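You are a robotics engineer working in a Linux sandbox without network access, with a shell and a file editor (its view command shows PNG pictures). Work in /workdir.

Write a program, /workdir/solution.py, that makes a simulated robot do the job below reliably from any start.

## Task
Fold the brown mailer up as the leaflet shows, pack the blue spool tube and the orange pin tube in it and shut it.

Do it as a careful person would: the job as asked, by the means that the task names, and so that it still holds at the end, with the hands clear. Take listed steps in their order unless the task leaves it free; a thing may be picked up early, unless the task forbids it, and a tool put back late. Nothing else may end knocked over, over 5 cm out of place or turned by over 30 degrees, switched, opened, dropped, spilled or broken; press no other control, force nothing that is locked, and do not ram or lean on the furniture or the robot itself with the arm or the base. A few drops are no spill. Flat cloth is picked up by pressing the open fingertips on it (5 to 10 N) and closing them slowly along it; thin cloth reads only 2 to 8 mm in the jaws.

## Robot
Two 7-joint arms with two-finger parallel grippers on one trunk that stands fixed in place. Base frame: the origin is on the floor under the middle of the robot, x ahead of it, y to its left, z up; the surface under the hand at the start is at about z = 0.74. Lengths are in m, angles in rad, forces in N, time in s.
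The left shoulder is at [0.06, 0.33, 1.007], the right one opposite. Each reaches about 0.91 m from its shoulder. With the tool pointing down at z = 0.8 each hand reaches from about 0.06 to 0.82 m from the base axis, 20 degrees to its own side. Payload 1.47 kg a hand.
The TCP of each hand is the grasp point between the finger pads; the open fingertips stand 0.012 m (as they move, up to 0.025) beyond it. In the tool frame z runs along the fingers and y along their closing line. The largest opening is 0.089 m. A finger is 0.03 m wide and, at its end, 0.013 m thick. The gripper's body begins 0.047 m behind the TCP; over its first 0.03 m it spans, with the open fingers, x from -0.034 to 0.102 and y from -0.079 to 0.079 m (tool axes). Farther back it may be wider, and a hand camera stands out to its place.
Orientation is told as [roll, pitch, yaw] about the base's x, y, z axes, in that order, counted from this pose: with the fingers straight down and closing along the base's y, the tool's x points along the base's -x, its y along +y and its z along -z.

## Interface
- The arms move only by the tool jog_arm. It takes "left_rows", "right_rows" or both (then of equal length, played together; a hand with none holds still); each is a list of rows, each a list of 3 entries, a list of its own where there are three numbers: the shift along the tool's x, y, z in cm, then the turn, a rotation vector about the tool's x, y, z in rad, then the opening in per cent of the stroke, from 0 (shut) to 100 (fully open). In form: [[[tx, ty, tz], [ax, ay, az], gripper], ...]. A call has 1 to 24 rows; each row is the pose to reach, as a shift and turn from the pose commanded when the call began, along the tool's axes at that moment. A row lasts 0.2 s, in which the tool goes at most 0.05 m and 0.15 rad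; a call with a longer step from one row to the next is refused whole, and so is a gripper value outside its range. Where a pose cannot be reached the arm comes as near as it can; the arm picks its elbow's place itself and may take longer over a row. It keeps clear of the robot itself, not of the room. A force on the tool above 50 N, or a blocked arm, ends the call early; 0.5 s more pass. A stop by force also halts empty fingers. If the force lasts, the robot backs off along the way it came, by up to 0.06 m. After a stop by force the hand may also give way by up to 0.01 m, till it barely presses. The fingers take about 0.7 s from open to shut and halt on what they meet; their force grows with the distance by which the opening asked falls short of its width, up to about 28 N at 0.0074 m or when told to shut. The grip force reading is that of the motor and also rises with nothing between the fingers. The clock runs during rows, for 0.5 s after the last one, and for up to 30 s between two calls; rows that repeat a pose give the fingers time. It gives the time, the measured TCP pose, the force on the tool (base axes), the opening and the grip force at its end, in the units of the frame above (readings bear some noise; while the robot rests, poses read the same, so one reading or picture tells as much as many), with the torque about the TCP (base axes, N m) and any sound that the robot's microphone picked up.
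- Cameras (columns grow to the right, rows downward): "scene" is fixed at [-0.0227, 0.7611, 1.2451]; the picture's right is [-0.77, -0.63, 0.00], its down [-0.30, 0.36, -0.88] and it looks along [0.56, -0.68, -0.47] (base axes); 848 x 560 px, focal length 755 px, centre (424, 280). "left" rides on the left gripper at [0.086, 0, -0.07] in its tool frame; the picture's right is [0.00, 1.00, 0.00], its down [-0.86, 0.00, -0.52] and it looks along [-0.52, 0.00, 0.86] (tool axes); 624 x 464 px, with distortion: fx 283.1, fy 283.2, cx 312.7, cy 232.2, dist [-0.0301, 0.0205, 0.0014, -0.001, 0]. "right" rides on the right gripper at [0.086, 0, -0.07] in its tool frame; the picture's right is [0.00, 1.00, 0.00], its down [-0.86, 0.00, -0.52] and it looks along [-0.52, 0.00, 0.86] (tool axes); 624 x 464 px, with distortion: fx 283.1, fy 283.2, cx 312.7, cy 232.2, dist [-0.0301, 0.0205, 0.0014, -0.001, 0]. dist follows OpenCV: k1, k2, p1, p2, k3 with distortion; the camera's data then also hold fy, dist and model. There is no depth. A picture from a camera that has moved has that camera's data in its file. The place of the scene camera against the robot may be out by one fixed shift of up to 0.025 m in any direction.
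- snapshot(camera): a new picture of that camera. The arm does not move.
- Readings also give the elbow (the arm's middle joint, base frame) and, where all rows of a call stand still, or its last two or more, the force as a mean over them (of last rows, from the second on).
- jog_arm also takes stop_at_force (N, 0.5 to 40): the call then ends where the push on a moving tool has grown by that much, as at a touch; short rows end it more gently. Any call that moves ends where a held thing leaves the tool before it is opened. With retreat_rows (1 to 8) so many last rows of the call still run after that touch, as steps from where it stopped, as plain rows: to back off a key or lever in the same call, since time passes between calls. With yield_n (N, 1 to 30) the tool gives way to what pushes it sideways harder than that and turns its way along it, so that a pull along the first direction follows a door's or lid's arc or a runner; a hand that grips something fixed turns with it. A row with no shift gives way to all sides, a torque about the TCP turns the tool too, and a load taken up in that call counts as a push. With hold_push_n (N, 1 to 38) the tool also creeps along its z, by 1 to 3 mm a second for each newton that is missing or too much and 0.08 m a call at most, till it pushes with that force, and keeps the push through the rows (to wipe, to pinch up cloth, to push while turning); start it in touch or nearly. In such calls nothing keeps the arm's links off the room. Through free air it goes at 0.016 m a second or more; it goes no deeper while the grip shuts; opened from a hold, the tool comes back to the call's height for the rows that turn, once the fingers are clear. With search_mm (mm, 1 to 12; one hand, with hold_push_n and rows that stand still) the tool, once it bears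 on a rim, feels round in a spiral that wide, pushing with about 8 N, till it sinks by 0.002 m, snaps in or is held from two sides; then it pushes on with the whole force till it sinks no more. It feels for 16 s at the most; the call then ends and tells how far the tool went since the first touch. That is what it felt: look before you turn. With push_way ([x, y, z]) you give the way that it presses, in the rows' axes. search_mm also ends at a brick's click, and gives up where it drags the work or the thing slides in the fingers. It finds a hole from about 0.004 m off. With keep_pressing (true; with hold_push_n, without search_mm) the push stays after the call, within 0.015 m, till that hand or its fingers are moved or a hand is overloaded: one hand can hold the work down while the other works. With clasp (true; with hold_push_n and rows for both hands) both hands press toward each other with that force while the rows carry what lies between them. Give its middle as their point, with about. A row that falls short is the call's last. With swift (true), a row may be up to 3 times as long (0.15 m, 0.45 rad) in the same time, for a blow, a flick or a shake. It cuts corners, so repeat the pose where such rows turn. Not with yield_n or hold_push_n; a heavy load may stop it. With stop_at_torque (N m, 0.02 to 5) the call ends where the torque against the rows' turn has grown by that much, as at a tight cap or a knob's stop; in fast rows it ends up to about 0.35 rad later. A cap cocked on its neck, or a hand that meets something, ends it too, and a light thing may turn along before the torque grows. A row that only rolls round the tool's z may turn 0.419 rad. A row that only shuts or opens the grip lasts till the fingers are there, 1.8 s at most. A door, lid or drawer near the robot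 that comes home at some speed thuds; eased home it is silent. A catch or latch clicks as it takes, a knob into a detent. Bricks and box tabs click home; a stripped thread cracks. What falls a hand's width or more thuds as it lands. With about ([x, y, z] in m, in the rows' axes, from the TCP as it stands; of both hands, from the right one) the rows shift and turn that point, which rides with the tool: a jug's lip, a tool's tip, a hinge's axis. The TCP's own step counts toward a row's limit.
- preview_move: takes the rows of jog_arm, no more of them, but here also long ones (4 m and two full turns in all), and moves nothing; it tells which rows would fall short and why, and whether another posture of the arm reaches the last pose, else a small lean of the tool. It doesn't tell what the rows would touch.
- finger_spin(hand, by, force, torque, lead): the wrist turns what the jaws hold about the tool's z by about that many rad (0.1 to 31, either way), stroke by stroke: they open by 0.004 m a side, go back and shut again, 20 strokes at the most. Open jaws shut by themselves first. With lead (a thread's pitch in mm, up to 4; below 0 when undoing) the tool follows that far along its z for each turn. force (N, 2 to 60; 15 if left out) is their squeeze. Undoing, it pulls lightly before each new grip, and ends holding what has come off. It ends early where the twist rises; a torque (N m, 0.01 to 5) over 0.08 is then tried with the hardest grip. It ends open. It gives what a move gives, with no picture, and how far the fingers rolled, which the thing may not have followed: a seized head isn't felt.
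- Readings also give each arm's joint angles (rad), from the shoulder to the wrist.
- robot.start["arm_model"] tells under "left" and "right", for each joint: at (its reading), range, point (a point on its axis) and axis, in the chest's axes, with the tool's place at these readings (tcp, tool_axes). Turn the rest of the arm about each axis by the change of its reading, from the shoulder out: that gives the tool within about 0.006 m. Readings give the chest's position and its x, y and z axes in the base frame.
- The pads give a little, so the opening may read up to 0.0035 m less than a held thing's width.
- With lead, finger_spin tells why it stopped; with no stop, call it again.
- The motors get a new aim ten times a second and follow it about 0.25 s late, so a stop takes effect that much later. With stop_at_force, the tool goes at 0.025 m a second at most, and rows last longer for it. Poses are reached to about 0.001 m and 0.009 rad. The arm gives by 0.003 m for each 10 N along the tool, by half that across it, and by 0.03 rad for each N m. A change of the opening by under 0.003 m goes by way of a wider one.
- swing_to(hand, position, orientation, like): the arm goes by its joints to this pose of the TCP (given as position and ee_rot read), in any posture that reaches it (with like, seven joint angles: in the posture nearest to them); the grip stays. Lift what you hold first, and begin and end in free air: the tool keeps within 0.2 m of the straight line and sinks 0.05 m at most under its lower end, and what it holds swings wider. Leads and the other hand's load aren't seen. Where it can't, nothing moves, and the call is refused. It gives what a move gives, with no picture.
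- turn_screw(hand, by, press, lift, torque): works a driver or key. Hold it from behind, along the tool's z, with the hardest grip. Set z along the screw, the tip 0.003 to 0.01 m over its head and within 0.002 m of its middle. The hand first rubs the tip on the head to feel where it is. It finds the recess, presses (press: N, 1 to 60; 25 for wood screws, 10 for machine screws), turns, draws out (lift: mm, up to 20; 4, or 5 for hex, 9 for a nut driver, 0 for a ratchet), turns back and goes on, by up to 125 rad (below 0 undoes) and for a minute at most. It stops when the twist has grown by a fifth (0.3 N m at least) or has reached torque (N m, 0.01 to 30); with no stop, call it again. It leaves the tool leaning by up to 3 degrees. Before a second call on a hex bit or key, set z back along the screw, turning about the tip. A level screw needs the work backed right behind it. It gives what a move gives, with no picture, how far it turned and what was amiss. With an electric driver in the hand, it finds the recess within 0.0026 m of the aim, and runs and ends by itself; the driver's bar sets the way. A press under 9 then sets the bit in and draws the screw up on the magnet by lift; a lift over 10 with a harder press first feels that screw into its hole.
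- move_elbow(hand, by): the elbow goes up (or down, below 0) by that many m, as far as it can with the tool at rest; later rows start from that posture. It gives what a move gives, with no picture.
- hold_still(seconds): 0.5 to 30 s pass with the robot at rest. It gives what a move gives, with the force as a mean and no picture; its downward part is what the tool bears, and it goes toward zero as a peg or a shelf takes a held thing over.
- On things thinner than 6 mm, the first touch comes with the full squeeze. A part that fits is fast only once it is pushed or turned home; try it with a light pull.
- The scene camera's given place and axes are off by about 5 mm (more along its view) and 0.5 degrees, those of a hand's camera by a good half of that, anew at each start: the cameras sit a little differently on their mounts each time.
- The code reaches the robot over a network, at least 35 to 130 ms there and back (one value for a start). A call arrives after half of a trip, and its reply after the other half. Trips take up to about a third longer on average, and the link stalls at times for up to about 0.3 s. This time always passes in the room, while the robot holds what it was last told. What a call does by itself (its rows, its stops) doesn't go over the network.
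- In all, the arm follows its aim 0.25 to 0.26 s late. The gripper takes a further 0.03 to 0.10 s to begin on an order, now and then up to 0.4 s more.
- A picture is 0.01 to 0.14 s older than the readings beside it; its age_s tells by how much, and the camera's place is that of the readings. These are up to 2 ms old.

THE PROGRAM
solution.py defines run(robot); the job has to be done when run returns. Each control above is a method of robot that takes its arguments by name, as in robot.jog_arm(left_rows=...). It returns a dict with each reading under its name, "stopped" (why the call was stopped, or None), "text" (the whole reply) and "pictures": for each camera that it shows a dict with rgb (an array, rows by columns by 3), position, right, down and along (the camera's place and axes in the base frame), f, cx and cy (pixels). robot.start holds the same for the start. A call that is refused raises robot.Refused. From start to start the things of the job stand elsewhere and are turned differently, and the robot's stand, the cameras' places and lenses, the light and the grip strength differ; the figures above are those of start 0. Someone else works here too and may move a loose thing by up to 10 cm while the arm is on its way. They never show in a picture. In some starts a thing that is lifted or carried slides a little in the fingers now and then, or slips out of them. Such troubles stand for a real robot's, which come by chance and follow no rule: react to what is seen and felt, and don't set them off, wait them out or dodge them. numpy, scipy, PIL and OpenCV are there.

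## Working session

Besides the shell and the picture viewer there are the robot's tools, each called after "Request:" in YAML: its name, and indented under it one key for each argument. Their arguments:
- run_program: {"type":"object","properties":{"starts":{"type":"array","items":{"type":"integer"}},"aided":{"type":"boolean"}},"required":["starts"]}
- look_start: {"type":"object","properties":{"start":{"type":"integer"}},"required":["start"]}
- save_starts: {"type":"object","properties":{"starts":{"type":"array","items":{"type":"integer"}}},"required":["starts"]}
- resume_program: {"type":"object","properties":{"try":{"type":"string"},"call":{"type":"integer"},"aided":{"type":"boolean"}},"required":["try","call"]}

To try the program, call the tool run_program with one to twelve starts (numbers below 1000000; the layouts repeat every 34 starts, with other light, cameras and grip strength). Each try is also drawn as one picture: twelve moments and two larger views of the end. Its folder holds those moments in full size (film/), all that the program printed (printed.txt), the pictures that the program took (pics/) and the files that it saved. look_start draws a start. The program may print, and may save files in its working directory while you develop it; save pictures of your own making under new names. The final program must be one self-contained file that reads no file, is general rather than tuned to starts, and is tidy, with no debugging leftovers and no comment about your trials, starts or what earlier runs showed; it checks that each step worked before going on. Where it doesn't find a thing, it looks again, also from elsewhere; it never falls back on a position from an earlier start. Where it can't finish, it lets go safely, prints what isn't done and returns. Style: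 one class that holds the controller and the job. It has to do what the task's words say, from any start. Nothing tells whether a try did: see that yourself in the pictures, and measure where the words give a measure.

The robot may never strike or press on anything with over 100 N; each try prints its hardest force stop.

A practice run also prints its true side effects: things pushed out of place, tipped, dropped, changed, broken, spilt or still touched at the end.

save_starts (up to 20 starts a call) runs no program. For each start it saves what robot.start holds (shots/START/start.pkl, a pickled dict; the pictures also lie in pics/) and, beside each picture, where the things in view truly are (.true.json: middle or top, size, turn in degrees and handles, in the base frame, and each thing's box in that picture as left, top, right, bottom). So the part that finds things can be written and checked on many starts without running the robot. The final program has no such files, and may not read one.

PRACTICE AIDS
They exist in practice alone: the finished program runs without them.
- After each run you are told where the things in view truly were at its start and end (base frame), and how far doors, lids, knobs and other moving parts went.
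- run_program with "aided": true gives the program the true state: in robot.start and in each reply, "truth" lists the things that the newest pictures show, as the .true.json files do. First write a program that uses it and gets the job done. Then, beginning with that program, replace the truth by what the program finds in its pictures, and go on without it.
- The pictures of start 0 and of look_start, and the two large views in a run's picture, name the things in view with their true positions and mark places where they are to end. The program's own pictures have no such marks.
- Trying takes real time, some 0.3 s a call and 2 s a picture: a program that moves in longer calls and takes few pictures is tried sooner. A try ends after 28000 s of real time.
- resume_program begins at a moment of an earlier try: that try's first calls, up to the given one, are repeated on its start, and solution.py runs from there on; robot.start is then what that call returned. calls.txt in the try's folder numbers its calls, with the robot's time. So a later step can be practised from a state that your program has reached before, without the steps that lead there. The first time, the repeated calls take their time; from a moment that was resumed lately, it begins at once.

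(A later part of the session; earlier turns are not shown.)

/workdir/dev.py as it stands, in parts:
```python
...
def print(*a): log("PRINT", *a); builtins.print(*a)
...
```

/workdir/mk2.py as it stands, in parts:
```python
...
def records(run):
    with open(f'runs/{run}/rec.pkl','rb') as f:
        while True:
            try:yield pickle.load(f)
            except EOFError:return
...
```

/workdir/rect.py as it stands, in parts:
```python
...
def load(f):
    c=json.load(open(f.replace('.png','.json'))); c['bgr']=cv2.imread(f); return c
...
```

```bash
cd /workdir; cat mk2.py dev.py; cat sl.sh; cat calls.py; cat rp.py; cat ed.py; cat mont.py
```

```text
"""mk2.py [last=N] [tries=N] [loud=N] [from=RUN:T] [extra=file] | final : build solution.py"""
import sys,os,pickle,zlib,base64,build
o=dict(a.split('=') for a in sys.argv[1:] if '=' in a);src=build.source()
def records(run):
    with open(f'runs/{run}/rec.pkl','rb') as f:
        while True:
            try:yield pickle.load(f)
            except EOFError:return
if __name__=='__main__':
    if 'final' in sys.argv: open('solution.py','w').write(src);sys.exit()
    res=None
    if 'from' in o:
        run,t=o['from'].split(':');S=[r for r in records(run) if r['kind']=='state' and r['t']<=float(t)+.6][-1]
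        calls=[l.split() for l in open(f'runs/{run}/calls.txt')];c=[x for x in calls if x[0].isdigit() and float(x[1])<=S['t']+.051][-1]
        print('resume',run,'t',S['t'],'stage',S['stage'],'call',c);res=base64.b64encode(zlib.compress(pickle.dumps(S))).decode()
    tail=f"\nDEV_LINE={src.count(chr(10))+1};LAST={o.get('last',99)};TRIES={o.get('tries',3)};LOUD={o.get('loud',24)};EXTRA=None\nRESUME={res!r}\n"
    open('solution.py','w').write(src+tail+open('dev.py').read()+(open(o['extra']).read() if 'extra' in o else ''))


# ---------------------------------------------------------------- development wrapper
import pickle, time, traceback, sys, copy, builtins
np.set_printoptions(precision=1, suppress=True, linewidth=220)
_log = open("log.txt", "w"); _rec = open("rec.pkl", "wb")
def log(*a): _log.write(" ".join(str(x) for x in a) + "\n"); _log.flush()
def rec(kind, **d): pickle.dump(dict(kind=kind, **d), _rec); _rec.flush()
def print(*a): log("PRINT", *a); builtins.print(*a)
LONG = {"front": "front wall", "back": "back wall", "lid": "lid", "flap": "tuck flap"}
for _s in HANDS:
    LONG.update({f"{_s} {a}": f"{_s} {b}" for a, b in (("front ear", "front ear"), ("back ear", "back ear"), ("wing", "lid wing"), ("outer", "outer wall"), ("top", "wall top"), ("inner", "inner wall"))})
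SHORT = dict(zip(MODEL.names[1:], "fw bw lid tuck lfe lbe lw lo lt li rfe rbe rw ro rt ri".split()))
def f1(v): return "(" + " ".join(f"{x:.1f}" for x in v) + ")"
def f0(v): return "(" + " ".join(f"{x:.0f}" for x in v) + ")"
def where():
    f = sys._getframe(); n = []
    while f:
        if f.f_lineno < DEV_LINE and "solution" in f.f_code.co_filename + "solution" and f.f_globals.get("DEV_LINE") and f.f_code.co_name not in ("jog", "move", "swing", "reach", "<lambda>", "<listcomp>", "wait", "bring"):
            n.append(f"{f.f_code.co_name}:{f.f_lineno}")
        f = f.f_back
    return (n + ["?"])[0]
class Spy:
    def __init__(s, robot): s.r = robot; s.start = robot.start; s.Refused = robot.Refused; s.t = robot.start["t"]; s.T = {}; s.seen = {}; s.truth(robot.start)
    def truth(s, r):
        t = r.get("truth") or []
        if isinstance(t, dict): t = t.get("things", [])
        for x in t: s.T[x["name"]] = x; s.seen[x["name"]] = s.t
    def __getattr__(s, name):
        def call(**kw):
            try: r = getattr(s.r, name)(**kw)
            except s.Refused as e: log("  REFUSED", name, where(), str(e)[:200]); raise
            s.t = r.get("t", s.t)
            if name == "snapshot": s.truth(r); return r
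            if name == "preview_move": return r
            F = {h: TO_ROOM @ r[h + "_wrist_force"] for h in HANDS}
            extra = [l[:150] for l in r["text"].split("\n") if l and not l.startswith(("t:", "left_", "right_", "chest", "left joints", "right joints", "hardest", "stops so"))]
            rec("call", name=name, at=where(), kw=kw, r={k: v for k, v in r.items() if k not in ("pictures", "truth", "arm_model")}, side=s.job.side, state=s.job.state.copy())
            if extra or r["stopped"] or max(np.linalg.norm(f) for f in F.values()) > LOUD:
                log(f"   {s.t:.0f} {where()}", *(f"{h[0]}F{f0(F[h])} g{1000*r[h+'_finger_gap']:.1f}" for h in HANDS), r["stopped"] or "", *extra)
            return r
        return call
KEEP = "state mounts mounts_known tint aimed side holder tubes edge sides clear home stand".split()
class Dev(MailerJob):
    stage = 0; last = None
    def dump(s): rec("state", t=s.robot.t, stage=s.stage, d={k: copy.deepcopy(v) for k, v in s.__dict__.items() if k not in ("robot", "reading", "last", "stage")})
    def true_state(s):
        T = s.robot.T; out = np.full(len(s.state), np.nan); new = lambda n: n in T and s.robot.t - s.robot.seen[n] < 1.5
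        if new("brown mailer"): m = T["brown mailer"]; out[:3] = *to_room(m["centre"])[:2], (m["yaw"] + 270) % 360 - 180
        for i, n in enumerate(MODEL.names[1:]):
            if new("brown mailer " + LONG[n]): out[3 + i] = T["brown mailer " + LONG[n]]["now"]
        return out
    def report(s, tag):
        t = s.true_state(); d = s.state - t; d[2] = wrap(d[2]); tilt = s.robot.T.get("brown mailer", {}).get("tilt")
        log(f"  {tag} {s.robot.t:.0f} {f1(s.state[:3])} err{f1(d[:3])}" + (f" tilt{tilt}" if tilt else ""), f"sh{s.last.share:.2f}" if s.last else "",
            *(f"{SHORT[n]}={a:.0f}" + (f"/{b:.0f}" if abs(a - b) > 2.5 else "?" if np.isnan(b) and s.robot.T else "") for n, a, b in zip(MODEL.names[1:], s.state[3:], t[3:])
              if abs(a - b) > 2.5 or not (abs(a) < 2.5 or abs(a - 90) < 2.5)))
        rec("truth", t=s.robot.t, est=s.state.copy(), true=t)
    def fit(s, *a, **k): s.last = MailerJob.fit(s, *a, **k); return s.last
    def view(s, camera, picture=None):
        picture = picture or s.robot.snapshot(camera=camera)["pictures"][camera]
        rec("view", t=s.robot.t, camera=camera, at=where(), meta={k: v for k, v in picture.items() if k != "rgb"}, key=int(picture["rgb"].astype(np.int64).sum()),
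            reading={k: v for k, v in s.reading.items() if k not in ("pictures", "truth", "arm_model", "text")}, aimed=dict(s.aimed), mounts=s.mounts.copy(), tint=dict(s.tint),
            true=s.true_state(), things={k: v for k, v in s.robot.T.items() if "tube" in k})
        v = MailerJob.view(s, camera, picture); v.key = int(picture["rgb"].astype(np.int64).sum()); return v
    def track(s, views, guesses=({},), calibrate=False, **k):
        rec("track", t=s.robot.t, keys=[v.key for v in views], guesses=guesses, state=s.state.copy(), side=s.side, mounts=s.mounts.copy(), true=s.true_state(), calibrate=calibrate)
        try: return MailerJob.track(s, views, guesses, calibrate, **k)
        except Setback: log("  TRACK FAILED"); raise
        finally: s.report("track")
    def tube_in(s, views, tube, height=0):
        p = MailerJob.tube_in(s, views, tube, height); t = s.robot.T.get(tube.name)
        true = np.r_[to_room(t["centre"])[:2], t["yaw"] + 90, to_room(t["centre"])[2] - 13] if t else np.full(4, np.nan)
        d = None if p is None else p - true
        if d is not None: d[2] = wrap(d[2], 180)
        log(f"  tube {tube.name[:4]} {s.robot.t:.0f}", "".join(v.camera[0] for v in views), f0(true) if p is None else f0(p), "NONE" if p is None else "err" + f1(d), f"tilt{t['tilt']}" if t and t.get("tilt") else "")
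        return p
    def achieve(s, what, done, step, check, tries=3):
        def step2():
            s.dump(); log(f"> {getattr(step, '__qualname__', '').replace('MailerJob.', '').replace('.<locals>.step', '')} {s.side[0]} {s.robot.t:.0f}")
            try: step()
            except Setback as e: log("  SETBACK", str(e)[:150]); raise
        def check2(): check(); s.dump()
        return MailerJob.achieve(s, what, done, step2, check2, min(tries, TRIES) if tries <= 3 else tries)
    def map_table(s, *a):
        s.report("survey"); MailerJob.map_table(s, *a); log("  edge", s.edge, "sides", s.sides, "home", s.home, "mounts", *map(f1, s.mounts))
    def stages(s):
        def wrapped(i, name, stage):
            def go():
                s.stage = i; s.dump(); log(f"== {i} {name} t={s.robot.t:.0f} real={time.time() - T0:.0f}"); stage()
            return name, go
        return [wrapped(i, *x) for i, x in enumerate(MailerJob.stages(s))][s.stage:LAST + 1]
T0 = time.time()
def run(robot):
    spy = Spy(robot); job = spy.job = Dev(spy)
    if RESUME:
        import zlib, base64
        d = pickle.loads(zlib.decompress(base64.b64decode(RESUME))); job.__dict__.update(d["d"]); job.stage = d["stage"]
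    try:
        EXTRA(job) if EXTRA else job.run()
    except Exception:
        log(traceback.format_exc()); builtins.print("CRASH", traceback.format_exc()[-300:])
    job.dump(); log(f"== end t={spy.t:.0f} real={time.time() - T0:.0f}")
#!/bin/bash
# short log: sl.sh run [t0 [t1]]
awk -v a=${2:-0} -v b=${3:-99999} '{t=-1; if($1==">")t=$NF; else if($1=="track"||$1=="survey")t=$2; else if($1=="tube")t=$3; else if($1~/^[0-9]+$/)t=$1; if(t>=0)T=t+0; if(T>=a&&T<=b&&$1!="=="&&$1!="SETBACK")print}' runs/$1/log.txt | sed -e 's/ [lr][ti]=90\/\(8[5-9]\|9[0-5]\)//g; s/ [lr]be=-0\/-1[0-9]//g; s/; the commanded pose is now.*//; s/the force on the tool passed its limit at//; s/(the readings are.*//; s/  track//; s/ sh0/ /; s/\['"'"'//' | awk '/^>/{printf "\n%s",$0;next}/^ +[0-9]+ [a-z_]+:/{printf "\n  %s",$0;next}{printf " |%s",$0}END{print ""}' | sed 's/  */ /g' | cut -c1-${W:-230}
"""calls.py run t0 t1 : calls with tip (mailer frame, canonical side), force, gap"""
import sys,build,numpy as np
exec(build.source())
from mk2 import records
run=sys.argv[1];t0,t1=map(float,sys.argv[2:4])
f1=lambda v:'('+' '.join(f'{x:.1f}' for x in v)+')'
f0=lambda v:'('+' '.join(f'{x:.0f}' for x in v)+')'
for r in records(run):
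    if r['kind']=='call' and t0<=r['r']['t']<=t1:
        R=r['r'];st=r['state'];M=turn_z(-st[2]);k=vec(1 if r['side']=='left' else -1,1,1);out=[]
        for h in (HANDS if r['side']=='left' else HANDS[::-1]):
            ax=TO_ROOM@Rotation.from_euler('xyz',R[h+'_ee_rot']).as_matrix()@TOOL_DOWN;g=min(OPEN,1000*R[h+'_finger_gap'])
            tip=M@(to_room(R[h+'_position'])+ax[:,2]*tip_length(g)-np.r_[st[:2],0])*k;F=M@TO_ROOM@R[h+'_wrist_force']*k
            mv=h+'_rows' in r['kw'] or r['kw'].get('hand')==h
            if mv or np.linalg.norm(F)>2.5:out.append(f"{h[0].upper() if mv else h[0]}{f1(tip)} F{f0(F)}"+(f" g{g:.1f}" if g>.8 else ''))
        print(f"{R['t']:.1f} {r['at']}",*out,(R['stopped'] or '')[:60],'CLICK' if 'click' in R['text'] else '')
"""offline replay of recorded views with the current source"""
import sys,glob,build,pickle,time
exec(build.source())
from mk2 import records
np.set_printoptions(precision=1,suppress=True,linewidth=200)
SHORT=dict(zip(MODEL.names[1:],"fw bw lid tuck lfe lbe lw lo lt li rfe rbe rw ro rt ri".split()))
f1=lambda v:'('+' '.join(f'{x:.1f}' for x in v)+')'
class Run:
    def __init__(s,run):
        s.run=run;s.R=list(records(run));s.V=[r for r in s.R if r['kind']=='view'];s.T=[r for r in s.R if r['kind']=='track'];s.S=[r for r in s.R if r['kind']=='state'];s.pics={}
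        s.files=sorted(glob.glob(f'runs/{run}/pics/*.png'),key=lambda f:int(f.split('/')[-1].split('_')[0]))
        s.job=MailerJob(SimpleNamespace(start=s.V[0]['reading']))
    def rgb(s,key):
        while key not in s.pics:
            f=s.files.pop(0);s.pics[int(cv2.imread(f).astype(np.int64).sum())]=f
        return cv2.imread(s.pics[key])[...,::-1]
    def view(s,r):
        if not isinstance(r,dict):r=[v for v in s.V if v['key']==r][0]
        s.job.reading=r['reading'];s.job.aimed=dict(r['aimed']);s.job.tint=s.job.tint or dict(s.V[-1]['tint'])
        v=s.job.view(r['camera'],dict(r['meta'],rgb=s.rgb(r['key'])));v.rec=r;return v
    def at(s,t):
        s.job.__dict__.update([r for r in s.S if r['t']<=t][-1]['d']);return s.job
def overlay(v,state,sc=1,reach=3):
    im=np.exp(v.light)[...,None]*np.exp(np.stack([-(v.yellow+.3),0*v.red,v.red+.17],-1))
    im=(255*np.clip(im/190,0,1)**.8*(.6+.4*v.free[...,None])).astype('u1');im=cv2.resize(im,None,fx=sc,fy=sc,interpolation=cv2.INTER_CUBIC)
    m=match_edges(v,panel_frames(state),reach)
    for p,n,o,q,ol,g in zip(m.pixels,m.normal,m.offset,m.quality,m.outline,m.grain):
        good=q>.25 and abs(o)<1.2+1.2/g
        cv2.circle(im,tuple(((p+.5)*sc*16-8).astype(int).tolist()),20,((0,255,0) if ol else (255,255,0)) if good else ((0,0,255) if ol else (255,0,255)),-1,cv2.LINE_AA,4)
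    return im
def sheet(ims,cols,f='view/m.png'):
    h=max(a.shape[0] for a in ims);w=max(a.shape[1] for a in ims);out=np.zeros((h*((len(ims)+cols-1)//cols),w*cols,3),'u1')
    for i,a in enumerate(ims): out[i//cols*h:i//cols*h+a.shape[0],i%cols*w:i%cols*w+a.shape[1]]=a
    cv2.imwrite(f,out)
def folds(est,true): return ' '.join(f"{SHORT[n]}={a:.0f}"+(f"/{b:.0f}" if abs(a-b)>2.5 else '?' if np.isnan(b) else '') for n,a,b in zip(MODEL.names[1:],est[3:],true[3:]) if abs(a-b)>2.5 or not(abs(a)<2.5 or abs(a-90)<2.5))
def sub(f,a,b,n=1):
    p=f'/workdir/src/{f}.py' if '.' not in f else '/workdir/'+f;s=open(p).read();assert s.count(a)>=1,(f,a[:60]);assert n==0 or s.count(a)==n,(f,a[:60],s.count(a));open(p,'w').write(s.replace(a,b))
def between(f,a,b,new):
    p=f'/workdir/src/{f}.py';s=open(p).read();i=s.index(a);k=s.index(b,i+1);open(p,'w').write(s[:i]+new+s[k:])
import sys,cv2,numpy as np
# mont.py cols scale [crop x0,y0,x1,y1|-] files...
cols=int(sys.argv[1]);sc=float(sys.argv[2]);crop=sys.argv[3];fs=sys.argv[4:]
ims=[]
for f in fs:
    a=cv2.imread(f)
    if crop!='-' and a.shape[1]>700:
        x0,y0,x1,y1=map(int,crop.split(','));a=a[y0:y1,x0:x1]
    a=cv2.resize(a,None,fx=sc,fy=sc,interpolation=cv2.INTER_CUBIC if sc>1 else cv2.INTER_AREA)
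    a=(255*(a/255.)**0.7).astype('u1')
    cv2.putText(a,f.split('/')[-1][:-4],(3,14),0,0.5,(0,255,255),1);ims.append(a)
h=max(a.shape[0] for a in ims);w=max(a.shape[1] for a in ims)
out=np.zeros((h*((len(ims)+cols-1)//cols),w*cols,3),'u1')
for i,a in enumerate(ims): out[i//cols*h:i//cols*h+a.shape[0],i%cols*w:i%cols*w+a.shape[1]]=a
cv2.imwrite('/workdir/view/m.png',out)
```

```bash
cd /workdir; ls runs | tail -12; for s in 25 18; do echo == $s; ./sl.sh 044_start$s 600 2000; done; grep -h "left the tool" runs/044_start*/log.txt | cut -c1-330
```

```text
041_start25
042_start0
042_start10
042_start25
042_start33
043_start18
044_start0
044_start18
044_start22
044_start25
044_start29
044_start33
== 25
 | 614 (-21.9 491.0 0.6) err(-0.9 1.0 -0.4) .97
> crease_flap l 614 | 634 (-22.6 491.4 0.6) err(-1.6 0.4 -0.4) .96 tuck=38? ro=92/90 | 646 (-22.0 491.5 0.8) err(-1.0 0.5 -0.2) .98 tuck=38
> tuck_in l 646
 674 tuck_in:1426 lF(-0 -0 0) g40.1 rF(2 -0 1) g0.0 stopped in row 8 (left hand): the held thing left the tool | 689 (-23.1 492.7 1.1) err(-1.1 0.7 0.1) .91 fw=88/91 lid=86/72 tuck=90/104 |PRINT The mailer is folded, packed and sh
== 18
 | 604 (-21.5 492.1 -0.0) err(-1.5 0.1 -0.0) .98
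> hold_front l 604 | 614 (-23.0 492.9 -0.1) err(-1.0 -0.1 -0.1) .97
> fold_wing l 614 | 640 (-23.0 493.1 -0.2) err(-1.0 0.1 -0.2) .96
> crease_flap l 640 | 660 (-22.9 493.9 -0.2) err(-0.9 -0.1 -0.2) .97 lid=1/4 tuck=38 | 669 (-22.7 493.9 -0.2) err(-1.7 -0.1 -0.2) .98 tuck=38
> tuck_in l 669 | 720 (-19.3 507.1 -6.5) err(-1.3 0.1 0.5) .98 lid=52 tuck=34
> tuck_in l 720 | 774 (-17.9 514.0 -9.3) err(-0.9 -0.0 0.7) .98 lid=53 tuck=35 |PRINT Stopped: the lid does not stay shut. Not done: shut the lid.
   674 tuck_in:1426 lF(-0 -0 0) g40.1 rF(2 -0 1) g0.0 stopped in row 8 (left hand): the held thing left the tool; the commanded pose is now the measured one stopped in row 8 (left hand): the held thing left the tool; the commanded pose is now the measured one
  SETBACK stopped in row 8 (left hand): the held thing left the tool; the commanded pose is now the measured one
   440 roll_side:1313 lF(-1 -2 2) g2.7 rF(1 0 -0) g26.5 stopped in row 6 (right hand): the held thing left the tool; the commanded pose is now the measured one stopped in row 6 (right hand): the held thing left the tool; the commanded pose is now the measured one
  SETBACK stopped in row 6 (right hand): the held thing left the tool; the commanded pose is now the measured one
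   457 roll_side:1312 lF(0 2 -2) g3.3 rF(0 -1 5) g47.1 stopped in row 9 (right hand): the held thing left the tool; the commanded pose is now the measured one stopped in row 9 (right hand): the held thing left the tool; the commanded pose is now the measured one
  SETBACK stopped in row 9 (right hand): the held thing left the tool; the commanded pose is now the measured one
   290 roll_side:1313 lF(-1 0 0) g26.8 rF(0 0 1) g3.1 stopped in row 6 (left hand): the held thing left the tool; the commanded pose is now the measured one stopped in row 6 (left hand): the held thing left the tool; the commanded pose is now the measured one
  SETBACK stopped in row 6 (left hand): the held thing left the tool; the commanded pose is now the measured one
   310 roll_side:1312 lF(-0 -2 3) g46.9 rF(0 0 -0) g3.1 stopped in row 9 (left hand): the held thing left the tool; the commanded pose is now the measured one stopped in row 9 (left hand): the held thing left the tool; the commanded pose is now the measured one
  SETBACK stopped in row 9 (left hand): the held thing left the tool; the commanded pose is now the measured one
```

```bash
cd /workdir; python3 calls.py 044_start25 640 720; echo; python3 calls.py 044_start18 665 720
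```

```text
641.9 release_front:1184 R(200.0 -50.7 140.1) F(0 -0 -0)  
646.5 look:783 R(164.5 0.5 140.3) F(0 0 -0)  
651.8 tuck_in:1416 R(176.0 -14.5 132.7) F(0 0 -1)  
653.4 tuck_in:1417 R(96.9 -15.4 68.2) F(-0 0 0)  
655.2 tuck_in:1418 R(95.5 -15.1 58.2) F(3 -6 14)  
659.8 tuck_in:1420 L(-170.2 29.6 239.5) F(1 -0 -0) r(95.5 -14.9 58.2) F(4 -5 14)  
662.0 tuck_in:1421 L(27.3 64.6 198.5) F(1 -0 0) g55.9 r(95.4 -14.5 58.2) F(2 -5 13)  
665.1 tuck_in:1422 L(26.3 33.2 165.2) F(1 -1 5) g56.5 r(95.7 -14.6 58.2) F(3 -5 13)  
669.7 tuck_in:1423 L(25.2 -29.4 102.8) F(1 -2 2) g54.5 r(95.7 -14.4 58.2) F(3 -5 12)  
671.5 tuck_in:1424 L(25.0 -20.6 91.5) F(-1 -5 5) g50.4 r(95.5 -13.3 58.3) F(1 -2 12)  
673.9 tuck_in:1426 L(24.9 -30.5 76.7) F(-0 -0 0) g40.1 stopped in row 8 (left hand): the held thing left the tool;  
675.9 back_off:634 L(14.4 -47.4 125.7) F(0 -1 -0) g50.3  
676.6 back_off:635 L(13.9 -47.6 150.2) F(0 -1 -0) g50.3  
678.8 back_off:634 R(121.0 -13.2 123.8) F(1 0 0)  
679.6 back_off:635 R(120.7 -13.0 149.8) F(-0 1 0)  
685.0 look:783 L(-164.7 0.1 139.9) F(0 -0 -0) g50.3  
689.4 look:783 R(164.4 0.2 139.9) F(0 0 1)  

669.4 look:783 R(164.4 0.0 139.9) F(-0 0 0)  
675.0 tuck_in:1416 R(176.6 -15.3 132.7) F(0 0 -1)  
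676.5 tuck_in:1417 R(96.2 -14.5 68.6) F(-0 -1 1)  
678.3 tuck_in:1418 R(95.4 -13.9 58.8) F(1 -5 13)  
682.9 tuck_in:1420 L(-170.5 29.8 239.8) F(-0 -0 0) r(95.4 -13.8 58.8) F(2 -6 14)  
685.0 tuck_in:1421 L(26.6 60.7 199.4) F(0 -0 -0) g56.4 r(95.4 -13.7 58.7) F(1 -4 13)  
688.2 tuck_in:1422 L(26.3 33.6 165.4) F(-0 -0 4) g56.8 r(95.4 -13.6 58.7) F(1 -4 12)  
692.2 tuck_in:1423 L(25.5 -29.9 102.5) F(-1 -3 2) g53.9 r(95.5 -13.4 58.7) F(2 -5 13)  
694.0 tuck_in:1424 L(22.8 -19.1 89.7) F(-3 -4 2) g50.3 r(97.1 -9.9 58.5) F(3 2 11)  
696.1 tuck_in:1426 L(24.5 -31.1 76.3) F(-2 -1 2) g36.8 r(97.1 -9.9 58.5) F(3 1 10)  
698.9 tuck_in:1428 L(26.5 -37.7 65.6) F(-0 2 11) g54.1 r(97.1 -10.0 58.5) F(2 1 10)  
705.4 tuck_in:1430 l(26.5 -37.8 65.4) F(0 3 11) g54.1 r(97.1 -10.0 58.5) F(2 1 11)  
707.8 tuck_in:1431 L(25.0 -42.4 125.3) F(-0 0 0) g51.9 r(97.0 -10.1 58.5) F(2 -0 11)  
710.2 tuck_in:1432 L(-168.0 0.4 160.1) F(-0 0 0) R(190.5 -1.4 158.2) F(-1 1 0)  
715.0 look:783 L(-165.2 0.2 139.4) F(-1 0 0)  
719.7 look:783 R(165.1 0.5 139.5) F(-0 0 -0)  
```

```bash
cd /workdir; W=260 ./sl.sh 044_start29 0 140; echo; W=260 ./sl.sh 044_start0 0 130; echo; W=260 ./sl.sh 044_start22 0 130
```

```text
 | survey 15 (-237.3 625.5 -11.7) err(-1.3 -0.5 0.3) .97 | tube blue 15 lrslrs (-400 531 -7 0) err(-1.7 0.5 -0.4 -0.0) | tube oran 15 lrslrs (177 649 35 0) err(-1.7 -0.8 -1.2 -0.0) | edge 447.5 sides [-670. 535.] home [-40. 487.5 0. ] mounts (-1.0 1.9 -1.7 0.0
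> park l 15 | tube blue 21 l (-401 532 -7 0) err(-3.0 1.0 -0.4 -0.0) | tube blue 22 l (-402 532 173 0) err(-4.1 1.2 -0.4 -0.0) | tube blue 37 l (-512 532 90 0) err(-1.6 -1.3 -0.1 -0.0) 
> park l 37 | tube oran 42 r (180 651 36 0) err(0.6 0.9 -0.3 -0.0) | tube oran 44 r (179 651 216 0) err(0.2 1.0 -0.0 -0.0) 
 46 pick:1027 lF(-0 0 1) g50.0 rF(1 0 1) g54.5 stopped in row 1 (right hand): the force on the tool changed by as much as was asked; the commanded pose now lies on the row's line, as far along as the tool got stopped in row 1 (right hand): the force on the too
> lay_out l 52 | 66 (-239.9 509.1 -12.2) err(-0.9 -0.9 -0.2) .96
> lay_out l 66 | 79 (-110.4 496.2 1.0) err(-1.4 0.2 -0.0) .97
> lay_out l 79 | 90 (-40.2 490.5 0.7) err(-1.2 -0.5 -0.3) .96 | 98 (-39.9 490.7 0.7) err(-0.9 -0.3 -0.3) .98
> crease_back l 101 | 131 (-38.0 492.5 0.9) err(-1.0 -0.5 -0.1) .98 bw=45
> fold_front l 131

 | survey 20 (-124.1 453.6 -11.9) err(0.9 -1.4 0.1) .93 | tube blue 20 lrslrs (-395 380 44 0) err(-0.8 -2.3 0.5 -0.0) | tube oran 20 lrslrs (124 480 -95 0) err(-0.9 -1.5 -1.7 -0.0) | edge 297.5 sides [-655. 485.] home [-40. 375.5 0. ] mounts (-0.4 1.7 -0.4 0.2
> park l 20 | tube blue 26 l (-395 379 44 0) err(-1.4 -3.2 0.3 -0.0) | tube blue 27 l (-395 378 46 0) err(-0.9 -4.4 1.6 -0.0) | tube blue 42 l (-424 393 90 0) err(0.8 -3.2 -0.4 -0.0) 
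> park l 42 | tube oran 46 r (126 477 87 0) err(0.6 -4.7 0.3 -0.0) | tube oran 47 r (126 476 88 0) err(1.2 -5.8 -0.1 -0.0) | tube oran 63 r (241 662 90 0) err(0.9 -4.0 0.8 -0.0) 
> lay_out l 63 | 75 (-102.2 409.4 0.8) err(0.8 -1.6 -0.2) .92
> lay_out l 75
 86 drag:951 lF(-1 -1 -0) g0.0 rF(-1 0 0) g0.0 stopped in row 5 (left hand): 50 N | 92 (-103.7 394.1 0.5) err(0.3 -0.9 0.5) .91
> lay_out l 92
 100 drag:950 lF(-4 -9 38) g0.0 rF(0 1 5) g0.0 
 102 drag:951 lF(1 -1 0) g0.0 rF(1 -1 2) g0.0 stopped in row 3 (left hand): 50 N | 108 (-101.5 395.4 0.3) err(0.5 -1.6 0.3) .91
> lay_out l 108
 116 drag:950 lF(0 -0 1) g0.0 rF(1 0 -0) g0.0 stopped in row 5 (left hand): 50 N | 122 (-102.3 396.3 0.3) err(0.7 -1.7 0.3) .91
> lay_out l 122
 130 drag:950 lF(-1 -1 4) g0.0 rF(-0 0 -0) g0.0 stopped in row 5 (right hand): 50 N 

 | survey 16 (-183.8 482.9 -29.4) err(-0.8 0.9 0.6) tilt1 .92 | tube blue 16 lrslrs (-411 413 211 0) err(-1.9 0.5 -0.4 -0.0) | tube oran 16 lrslrs (334 486 68 0) err(-0.7 2.9 -2.2 -0.0) | edge 347.5 sides [-615. 590.] home [-40. 400. 0.] mounts (-0.6 1.4 1.1 -
> park l 16 | tube blue 22 l (-411 413 31 0) err(-2.1 -0.3 -0.1 -0.0) | tube blue 23 l (-410 413 31 0) err(-1.4 -0.4 0.3 -0.0) | tube blue 37 l (-484 429 90 0) err(-0.0 -1.1 0.3 -0.0) 
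> park l 37 | tube oran 40 r (335 483 71 0) err(-0.4 0.3 0.7 -0.0) | tube oran 42 r (337 483 74 0) err(2.2 -0.1 4.0 -0.0) | tube oran 55 r (346 485 90 0) err(-0.1 -0.5 0.3 -0.0) 
> lay_out l 55 | 68 (-161.7 434.2 -14.5) err(-0.7 1.2 0.5) .93
> lay_out l 68
 77 drag:950 lF(0 -0 1) g0.0 rF(2 -1 3) g0.2 stopped in row 5 (right hand): 50 N | 84 (-150.7 436.0 -11.5) err(-0.7 1.0 0.5) .89
> lay_out l 84
 91 drag:950 lF(0 0 2) g0.0 rF(0 -0 0) g0.2 stopped in row 5 (right hand): 50 N | 97 (-147.0 437.4 -10.5) err(-1.0 1.4 0.5) .89
> lay_out l 97
 104 drag:950 lF(-0 0 -1) g0.0 rF(-0 -0 -0) g0.2 stopped in row 5 (left hand): 50 N | 112 (-147.9 438.5 -10.5) err(-0.9 1.5 0.5) .89
> lay_out l 112
 119 drag:950 lF(-1 -2 13) g0.0 rF(7 -5 28) g0.2 
 120 drag:951 lF(1 -2 9) g0.0 rF(0 -1 -1) g0.2 stopped in row 5 (left hand): 50 N | 127 (-148.7 422.1 -10.2) err(-0.7 1.1 -0.2) .88
> lay_out l 127
```

```bash
cd /workdir; python3 calls.py 044_start0 0 200 | grep -A7 -B3 -m2 rake; echo; python3 calls.py 044_start22 0 200 | grep -A7 -B3 -m2 rake; ls runs/044_start0 runs/044_start0/film
```

```text
59.7 set_down:1042 R(314.0 276.9 10.6) F(-0 -0 -2) g25.7  
61.5 set_down:1046 R(313.7 277.3 11.0) F(1 -0 -0) g49.9  
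62.8 step:903 R(313.3 277.1 120.6) F(0 0 -1) g49.9  
65.4 rake:918 R(180.1 73.7 113.0) F(-0 1 0) g49.9  
66.7 rake:918 L(-179.5 74.8 112.7) F(0 0 0) g49.9  
68.3 rake:919 L(-180.2 73.8 16.5) F(-0 -0 0) R(180.1 74.3 15.7) F(0 0 0)  
73.0 rake:920 L(-180.7 -17.2 2.7) F(-1 0 2) R(179.2 -16.7 5.6) F(1 1 10)  
74.8 rake:921 L(-179.2 -17.9 141.5) F(-0 1 0) R(178.4 -18.1 143.4) F(-0 -1 -1)  
79.6 drag:948 R(108.4 78.0 113.3) F(0 -0 -0)  
81.0 drag:948 L(-108.0 78.0 112.2) F(-0 -0 0)  
82.4 drag:949 L(-108.1 76.7 15.1) F(0 0 0) R(108.0 76.7 15.5) F(-0 -1 -0)  
84.0 drag:950 L(-106.7 79.2 3.1) F(-2 -0 11) R(107.7 80.6 3.2) F(0 1 3)  

52.2 set_down:1042 R(460.7 262.1 11.4) F(-1 -0 -2) g25.9  
54.0 set_down:1046 R(459.7 261.8 10.7) F(1 -0 -0) g50.4  
55.2 step:903 R(459.7 263.2 121.0) F(1 0 0) g50.4  
58.4 rake:918 R(179.5 73.6 112.4) F(-0 -0 -0) g50.4  
59.9 rake:918 L(-179.5 75.3 112.7) F(0 -0 -0) g50.0  
61.3 rake:919 L(-179.7 74.1 15.7) F(1 1 0) R(179.4 73.3 17.0) F(-1 0 2)  
66.1 rake:920 L(-179.9 -23.2 2.7) F(-1 1 3) R(180.1 -22.8 5.3) F(-1 1 2)  
67.7 rake:921 L(-179.3 -24.0 141.8) F(-0 -0 -1) R(180.6 -22.7 142.6) F(-0 -0 0)  
72.2 drag:948 R(107.9 78.4 112.9) F(1 0 0)  
74.0 drag:948 L(-120.0 -0.3 112.7) F(0 0 0)  
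75.3 drag:949 L(-119.5 -1.6 15.8) F(0 -0 -0) R(108.5 77.1 12.8) F(0 -0 -1)  
76.9 drag:950 L(-120.0 0.7 3.3) F(0 -0 1) R(107.5 78.3 3.3) F(2 -1 3) stopped in row 5 (right hand): the force on the tool passed  
runs/044_start0:
calls.txt
film
film.png
log.txt
pics
printed.txt
rec.pkl
solution.py

runs/044_start0/film:
00_0s.png
01_21s.png
02_39s.png
03_56s.png
04_75s.png
05_99s.png
06_123s.png
07_138s.png
08_171s.png
09_198s.png
10_229s.png
11_251s.png
```

```bash
cd /workdir; python3 - <<'E'
import json,glob
for s in (0,14,22,29,25):
    for f in glob.glob(f'shots/{s}/pics/*scene.true.json'):
        d=json.load(open(f)); d=d if isinstance(d,list) else d.get('things',d)
        for x in d:
            if 'mailer' not in x['name'] or x['name'] in('brown mailer','brown mailer tuck flap','brown mailer lid'): print(s,{k:v for k,v in x.items() if k!='box'})
E
W=260 ./sl.sh 044_start0 130 300 | grep -o "| [0-9]* ([^)]*)" | tr '\n' ' '; echo;  W=260 ./sl.sh 044_start22 130 300 | grep -o "| [0-9]* ([^)]*)" | tr '\n' ' '; ls runs/044_start0/pics | tail -3;  ls runs/044_start22/pics | tail -3
```

```text
0 {'name': 'brown mailer', 'centre': [0.44, 0.126, 0.742], 'size': [0.176, 0.103, 0.003], 'yaw': -102.0, 'tilt': 0, 'foot_top_z': [0.74, 0.744]}
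0 {'name': 'blue spool tube', 'centre': [0.382, 0.394, 0.753], 'size': [0.11, 0.026, 0.026], 'yaw': 134.0, 'tilt': 0, 'foot_top_z': [0.74, 0.766]}
0 {'name': 'orange pin tube', 'centre': [0.481, -0.125, 0.753], 'size': [0.082, 0.026, 0.026], 'yaw': 177.0, 'tilt': 0, 'foot_top_z': [0.74, 0.766]}
14 {'name': 'brown mailer', 'centre': [0.492, -0.027, 0.742], 'size': [0.176, 0.103, 0.003], 'yaw': -88.0, 'tilt': 1, 'foot_top_z': [0.74, 0.745]}
14 {'name': 'blue spool tube', 'centre': [0.482, 0.264, 0.753], 'size': [0.11, 0.026, 0.026], 'yaw': 66.0, 'tilt': 0, 'foot_top_z': [0.74, 0.766]}
14 {'name': 'orange pin tube', 'centre': [0.416, -0.441, 0.753], 'size': [0.082, 0.026, 0.026], 'yaw': 117.0, 'tilt': 0, 'foot_top_z': [0.74, 0.766]}
22 {'name': 'brown mailer', 'centre': [0.474, 0.183, 0.742], 'size': [0.176, 0.103, 0.003], 'yaw': -119.0, 'tilt': 1, 'foot_top_z': [0.74, 0.745]}
22 {'name': 'blue spool tube', 'centre': [0.413, 0.409, 0.753], 'size': [0.11, 0.026, 0.026], 'yaw': -59.0, 'tilt': 0, 'foot_top_z': [0.74, 0.766]}
22 {'name': 'orange pin tube', 'centre': [0.483, -0.335, 0.753], 'size': [0.082, 0.026, 0.026], 'yaw': -20.0, 'tilt': 0, 'foot_top_z': [0.74, 0.766]}
22 {'name': 'brown mailer lid', 'centre': [0.614, 0.105, 0.743], 'moves': 'turns', 'axis': [-0.49, -0.87, -0.01], 'pivot': [0.57, 0.13, 0.742], 'now': 0.2, 'shut_open': [90.0, 0.0]}
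22 {'name': 'brown mailer tuck flap', 'centre': [0.68, 0.069, 0.744], 'handles': [[0.696, 0.06, 0.744]], 'moves': 'turns', 'axis': [-0.49, -0.87, -0.01], 'pivot': [0.657, 0.081, 0.743], 'now': 1.7, 'shut_open': [90.0, 0.0]}
22 {'name': 'leaflet', 'centre': [0.782, 0.045, 0.873], 'size': [0.42, 0.193, 0.265], 'yaw': -101.0, 'tilt': 0, 'foot_top_z': [0.74, 1.005]}
29 {'name': 'brown mailer', 'centre': [0.626, 0.236, 0.742], 'size': [0.176, 0.103, 0.003], 'yaw': -102.0, 'tilt': 0, 'foot_top_z': [0.74, 0.743]}
29 {'name': 'blue spool tube', 'centre': [0.531, 0.398, 0.753], 'size': [0.11, 0.026, 0.026], 'yaw': -97.0, 'tilt': 0, 'foot_top_z': [0.74, 0.766]}
29 {'name': 'orange pin tube', 'centre': [0.65, -0.179, 0.753], 'size': [0.082, 0.026, 0.026], 'yaw': -54.0, 'tilt': 0, 'foot_top_z': [0.74, 0.766]}
25 {'name': 'brown mailer', 'centre': [0.514, -0.014, 0.741], 'size': [0.176, 0.103, 0.003], 'yaw': -81.0, 'tilt': 0, 'foot_top_z': [0.74, 0.743]}
25 {'name': 'blue spool tube', 'centre': [0.513, 0.349, 0.753], 'size': [0.11, 0.026, 0.026], 'yaw': -176.0, 'tilt': 0, 'foot_top_z': [0.74, 0.766]}
25 {'name': 'orange pin tube', 'centre': [0.488, -0.274, 0.753], 'size': [0.082, 0.026, 0.026], 'yaw': 28.0, 'tilt': 0, 'foot_top_z': [0.74, 0.766]}
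| 137 (-102.7 397.0 0.2) | 154 (-57.7 384.2 0.9) | 170 (-58.3 386.2 0.6) | 186 (-48.7 382.8 0.2) | 202 (-46.3 383.0 -0.1) | 216 (-46.5 384.2 -0.1) | 230 (-47.1 386.2 -0.3) | 244 (-47.5 387.1 -0.3) 
| 141 (-149.6 423.8 -10.5) | 155 (-146.6 424.4 -10.4) | 171 (-135.1 424.2 -9.3) | 184 (-135.5 424.7 -9.4) | 196 (-69.9 411.2 -1.6) | 211 (-70.4 412.5 -1.6) | 224 (-70.8 413.4 -1.6) 203_right.png
204_scene.json
204_scene.png
195_right.png
196_scene.json
196_scene.png
```

```bash
cd /workdir; python3 - <<'E'
import json,glob,numpy as np
for s in range(34):
    L=None;M=None
    for f in glob.glob(f'shots/{s}/pics/*.true.json'):
        d=json.load(open(f)); d=d if isinstance(d,list) else d.get('things',d)
        for x in d:
            if x['name']=='leaflet':L=x
            if x['name']=='brown mailer':M=x
    print(s,'M',M and (round(-M['centre'][1]*1e3),round(M['centre'][0]*1e3),M['yaw']+90,M['foot_top_z'][1]),'L',L and (round(-L['centre'][1]*1e3),round(L['centre'][0]*1e3-96.5),L['yaw']+90))
E
python3 mont.py 2 1.0 - runs/044_start0/pics/$(ls runs/044_start0/pics | grep left.png | sort -n | tail -1) runs/044_start0/pics/$(ls runs/044_start0/pics | grep right.png | sort -n | tail -1)  runs/044_start22/pics/$(ls runs/044_start22/pics | grep left.png | sort -n | tail -1) runs/044_start22/pics/$(ls runs/044_start22/pics | grep right.png | sort -n | tail -1)
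```

```text
0 M (-126, 440, -12.0, 0.744) L None
1 M (-58, 478, -30.0, 0.743) L None
2 M (-21, 578, 40.0, 0.743) L None
3 M (39, 614, -32.0, 0.743) L None
4 M (-262, 564, 251.0, 0.743) L None
5 M (-72, 593, 41.0, 0.743) L None
6 M (-113, 608, 16.0, 0.743) L None
7 M (56, 572, -25.0, 0.743) L None
8 M (95, 561, 115.0, 0.743) L None
9 M (84, 602, 37.0, 0.743) L None
10 M (-181, 656, 247.0, 0.743) L None
11 M (183, 570, -17.0, 0.743) L None
12 M (25, 595, -45.0, 0.743) L None
13 M (-41, 589, -54.0, 0.743) L None
14 M (27, 492, 2.0, 0.745) L None
15 M (-203, 458, -35.0, 0.743) L None
16 M (-1, 547, 55.0, 0.743) L None
17 M (-142, 519, -14.0, 0.743) L None
18 M (6, 524, 79.0, 0.743) L None
19 M (-42, 553, -16.0, 0.743) L None
20 M (105, 602, 31.0, 0.743) L None
21 M (-148, 603, -31.0, 0.743) L None
22 M (-183, 474, -29.0, 0.745) L (-45, 686, -11.0)
23 M (-20, 577, 57.0, 0.743) L None
24 M (59, 544, -7.0, 0.743) L None
25 M (14, 514, 9.0, 0.743) L None
26 M (-4, 616, -5.0, 0.743) L None
27 M (39, 463, -9.0, 0.743) L None
28 M (59, 528, 23.0, 0.743) L None
29 M (-236, 626, -12.0, 0.743) L None
30 M (4, 532, -50.0, 0.743) L None
31 M (83, 619, -19.0, 0.743) L None
32 M (-7, 605, 55.0, 0.743) L None
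33 M (-14, 605, -6.0, 0.743) L None
```

View /workdir/view/m.png

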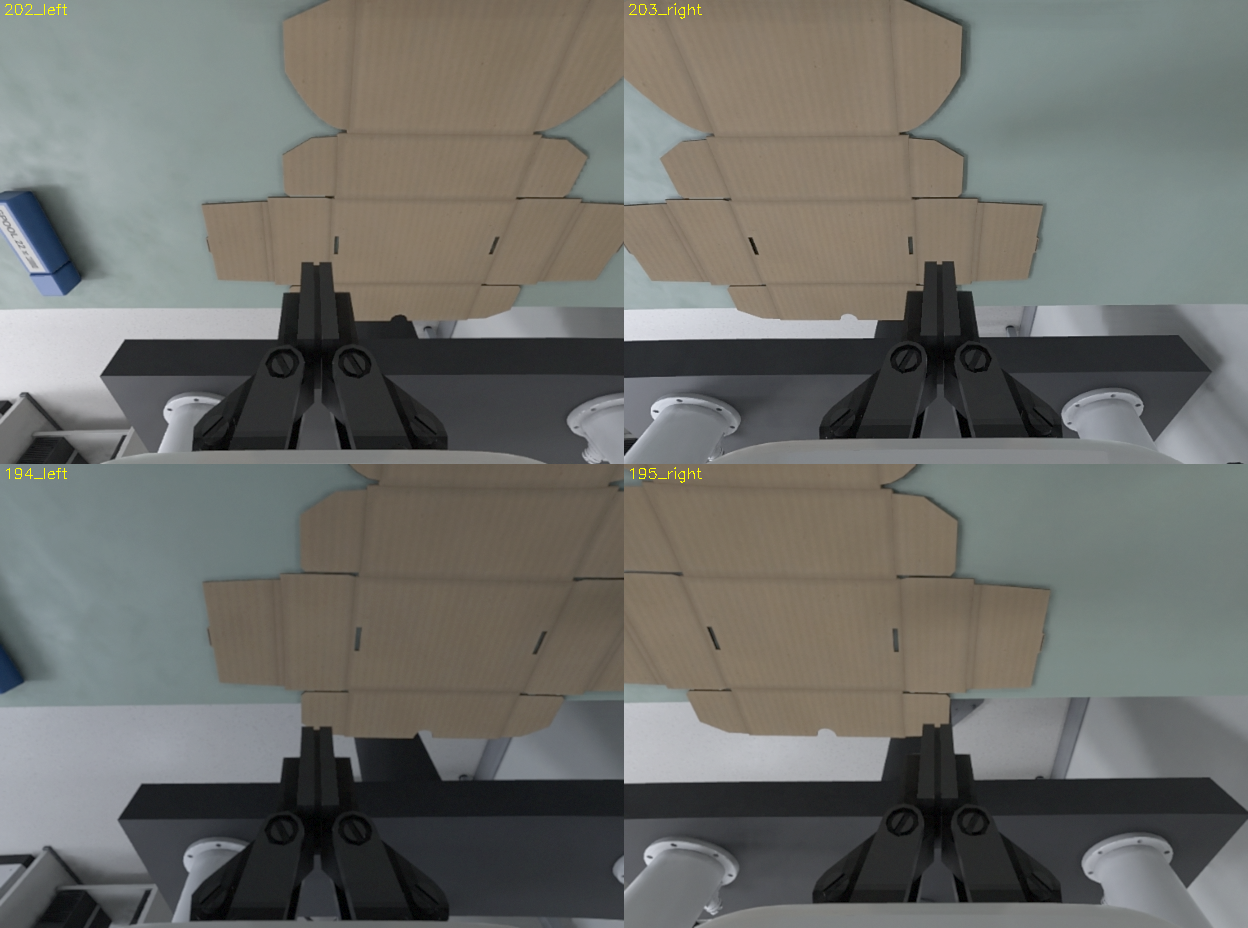

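```bash
cd /workdir; python3 mont.py 2 1.6 200,100,620,380 runs/044_start0/pics/204_scene.png runs/044_start22/pics/196_scene.png; ls runs/044_start0/pics | grep -v json | sort -n | head -8; python3 - <<'E'
from mk2 import records
for run in ('044_start0','044_start22'):
    print([ (round(r['t']),r['true'][:3].round(1).tolist(),r['true'][3:7].tolist()) for r in records(run) if r['kind']=='truth'])
E
```

```text
000_left.png
000_right.png
000_scene.png
004_left.png
005_right.png
006_scene.png
010_left.png
011_right.png
[(20, [-125.0, 455.0, -12.0], [nan, 0.0, nan, nan]), (75, [-103.0, 411.0, 1.0], [0.3, nan, nan, nan]), (92, [-104.0, 395.0, 0.0], [nan, 0.4, 0.6, nan]), (108, [-102.0, 397.0, 0.0], [nan, 0.3, 0.8, nan]), (122, [-103.0, 398.0, 0.0], [nan, 0.3, 0.8, nan]), (137, [-103.0, 398.0, 0.0], [nan, 0.3, 0.8, nan]), (154, [-58.0, 386.0, 1.0], [nan, 0.3, 0.7, nan]), (170, [-59.0, 388.0, 1.0], [nan, 0.3, 0.8, nan]), (186, [-49.0, 384.0, 0.0], [nan, 0.3, 0.7, nan]), (202, [-47.0, 385.0, 0.0], [nan, 0.4, 0.7, nan]), (216, [-47.0, 386.0, 0.0], [nan, 0.3, 0.7, nan]), (230, [-48.0, 388.0, 0.0], [nan, 0.3, 0.7, nan]), (244, [-48.0, 389.0, 0.0], [nan, 0.3, 0.8, nan])]
[(16, [-183.0, 482.0, -30.0], [0.1, -0.1, nan, nan]), (68, [-161.0, 433.0, -15.0], [0.3, 0.1, nan, nan]), (84, [-150.0, 435.0, -12.0], [nan, 0.2, 0.8, nan]), (97, [-146.0, 436.0, -11.0], [nan, 0.3, 0.8, nan]), (112, [-147.0, 437.0, -11.0], [nan, 0.3, 0.8, nan]), (127, [-148.0, 421.0, -10.0], [0.3, 0.4, nan, nan]), (141, [-149.0, 423.0, -11.0], [0.3, 0.4, nan, nan]), (155, [-146.0, 423.0, -11.0], [0.3, 0.4, nan, nan]), (171, [-134.0, 423.0, -10.0], [0.3, 0.4, nan, nan]), (184, [-134.0, 424.0, -10.0], [0.3, 0.4, nan, nan]), (196, [-69.0, 410.0, -2.0], [0.6, 0.4, nan, nan]), (211, [-70.0, 411.0, -2.0], [0.3, 0.4, nan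, nan]), (224, [-70.0, 412.0, -2.0], [0.3, 0.4, nan, nan])]
```

View /workdir/view/m.png

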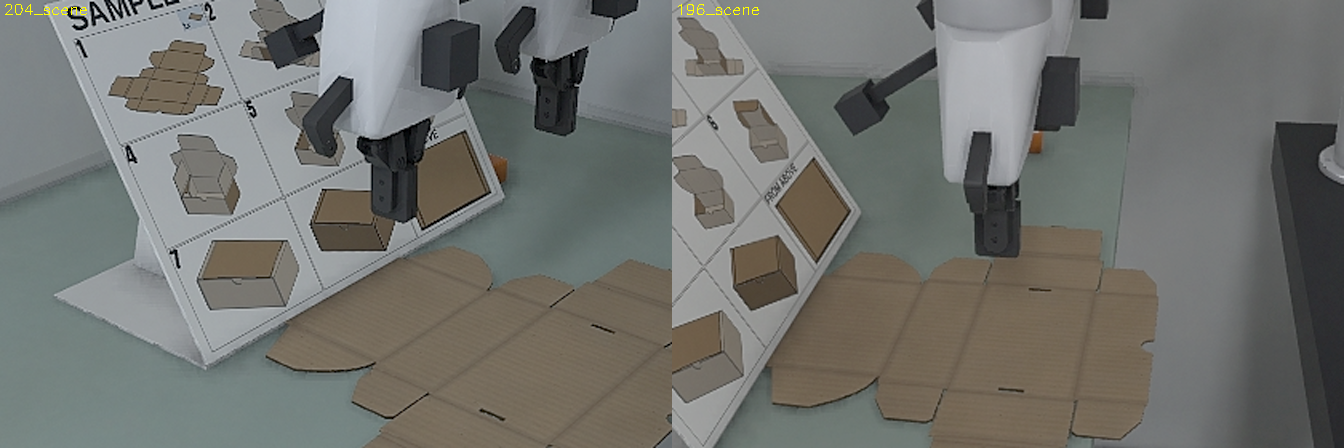

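```bash
cd /workdir; python3 mont.py 2 1.3 150,80,650,400 runs/044_start0/pics/000_scene.png runs/044_start0/pics/204_scene.png runs/044_start22/pics/000_scene.png runs/044_start22/pics/196_scene.png
```

```text
(no output)
```

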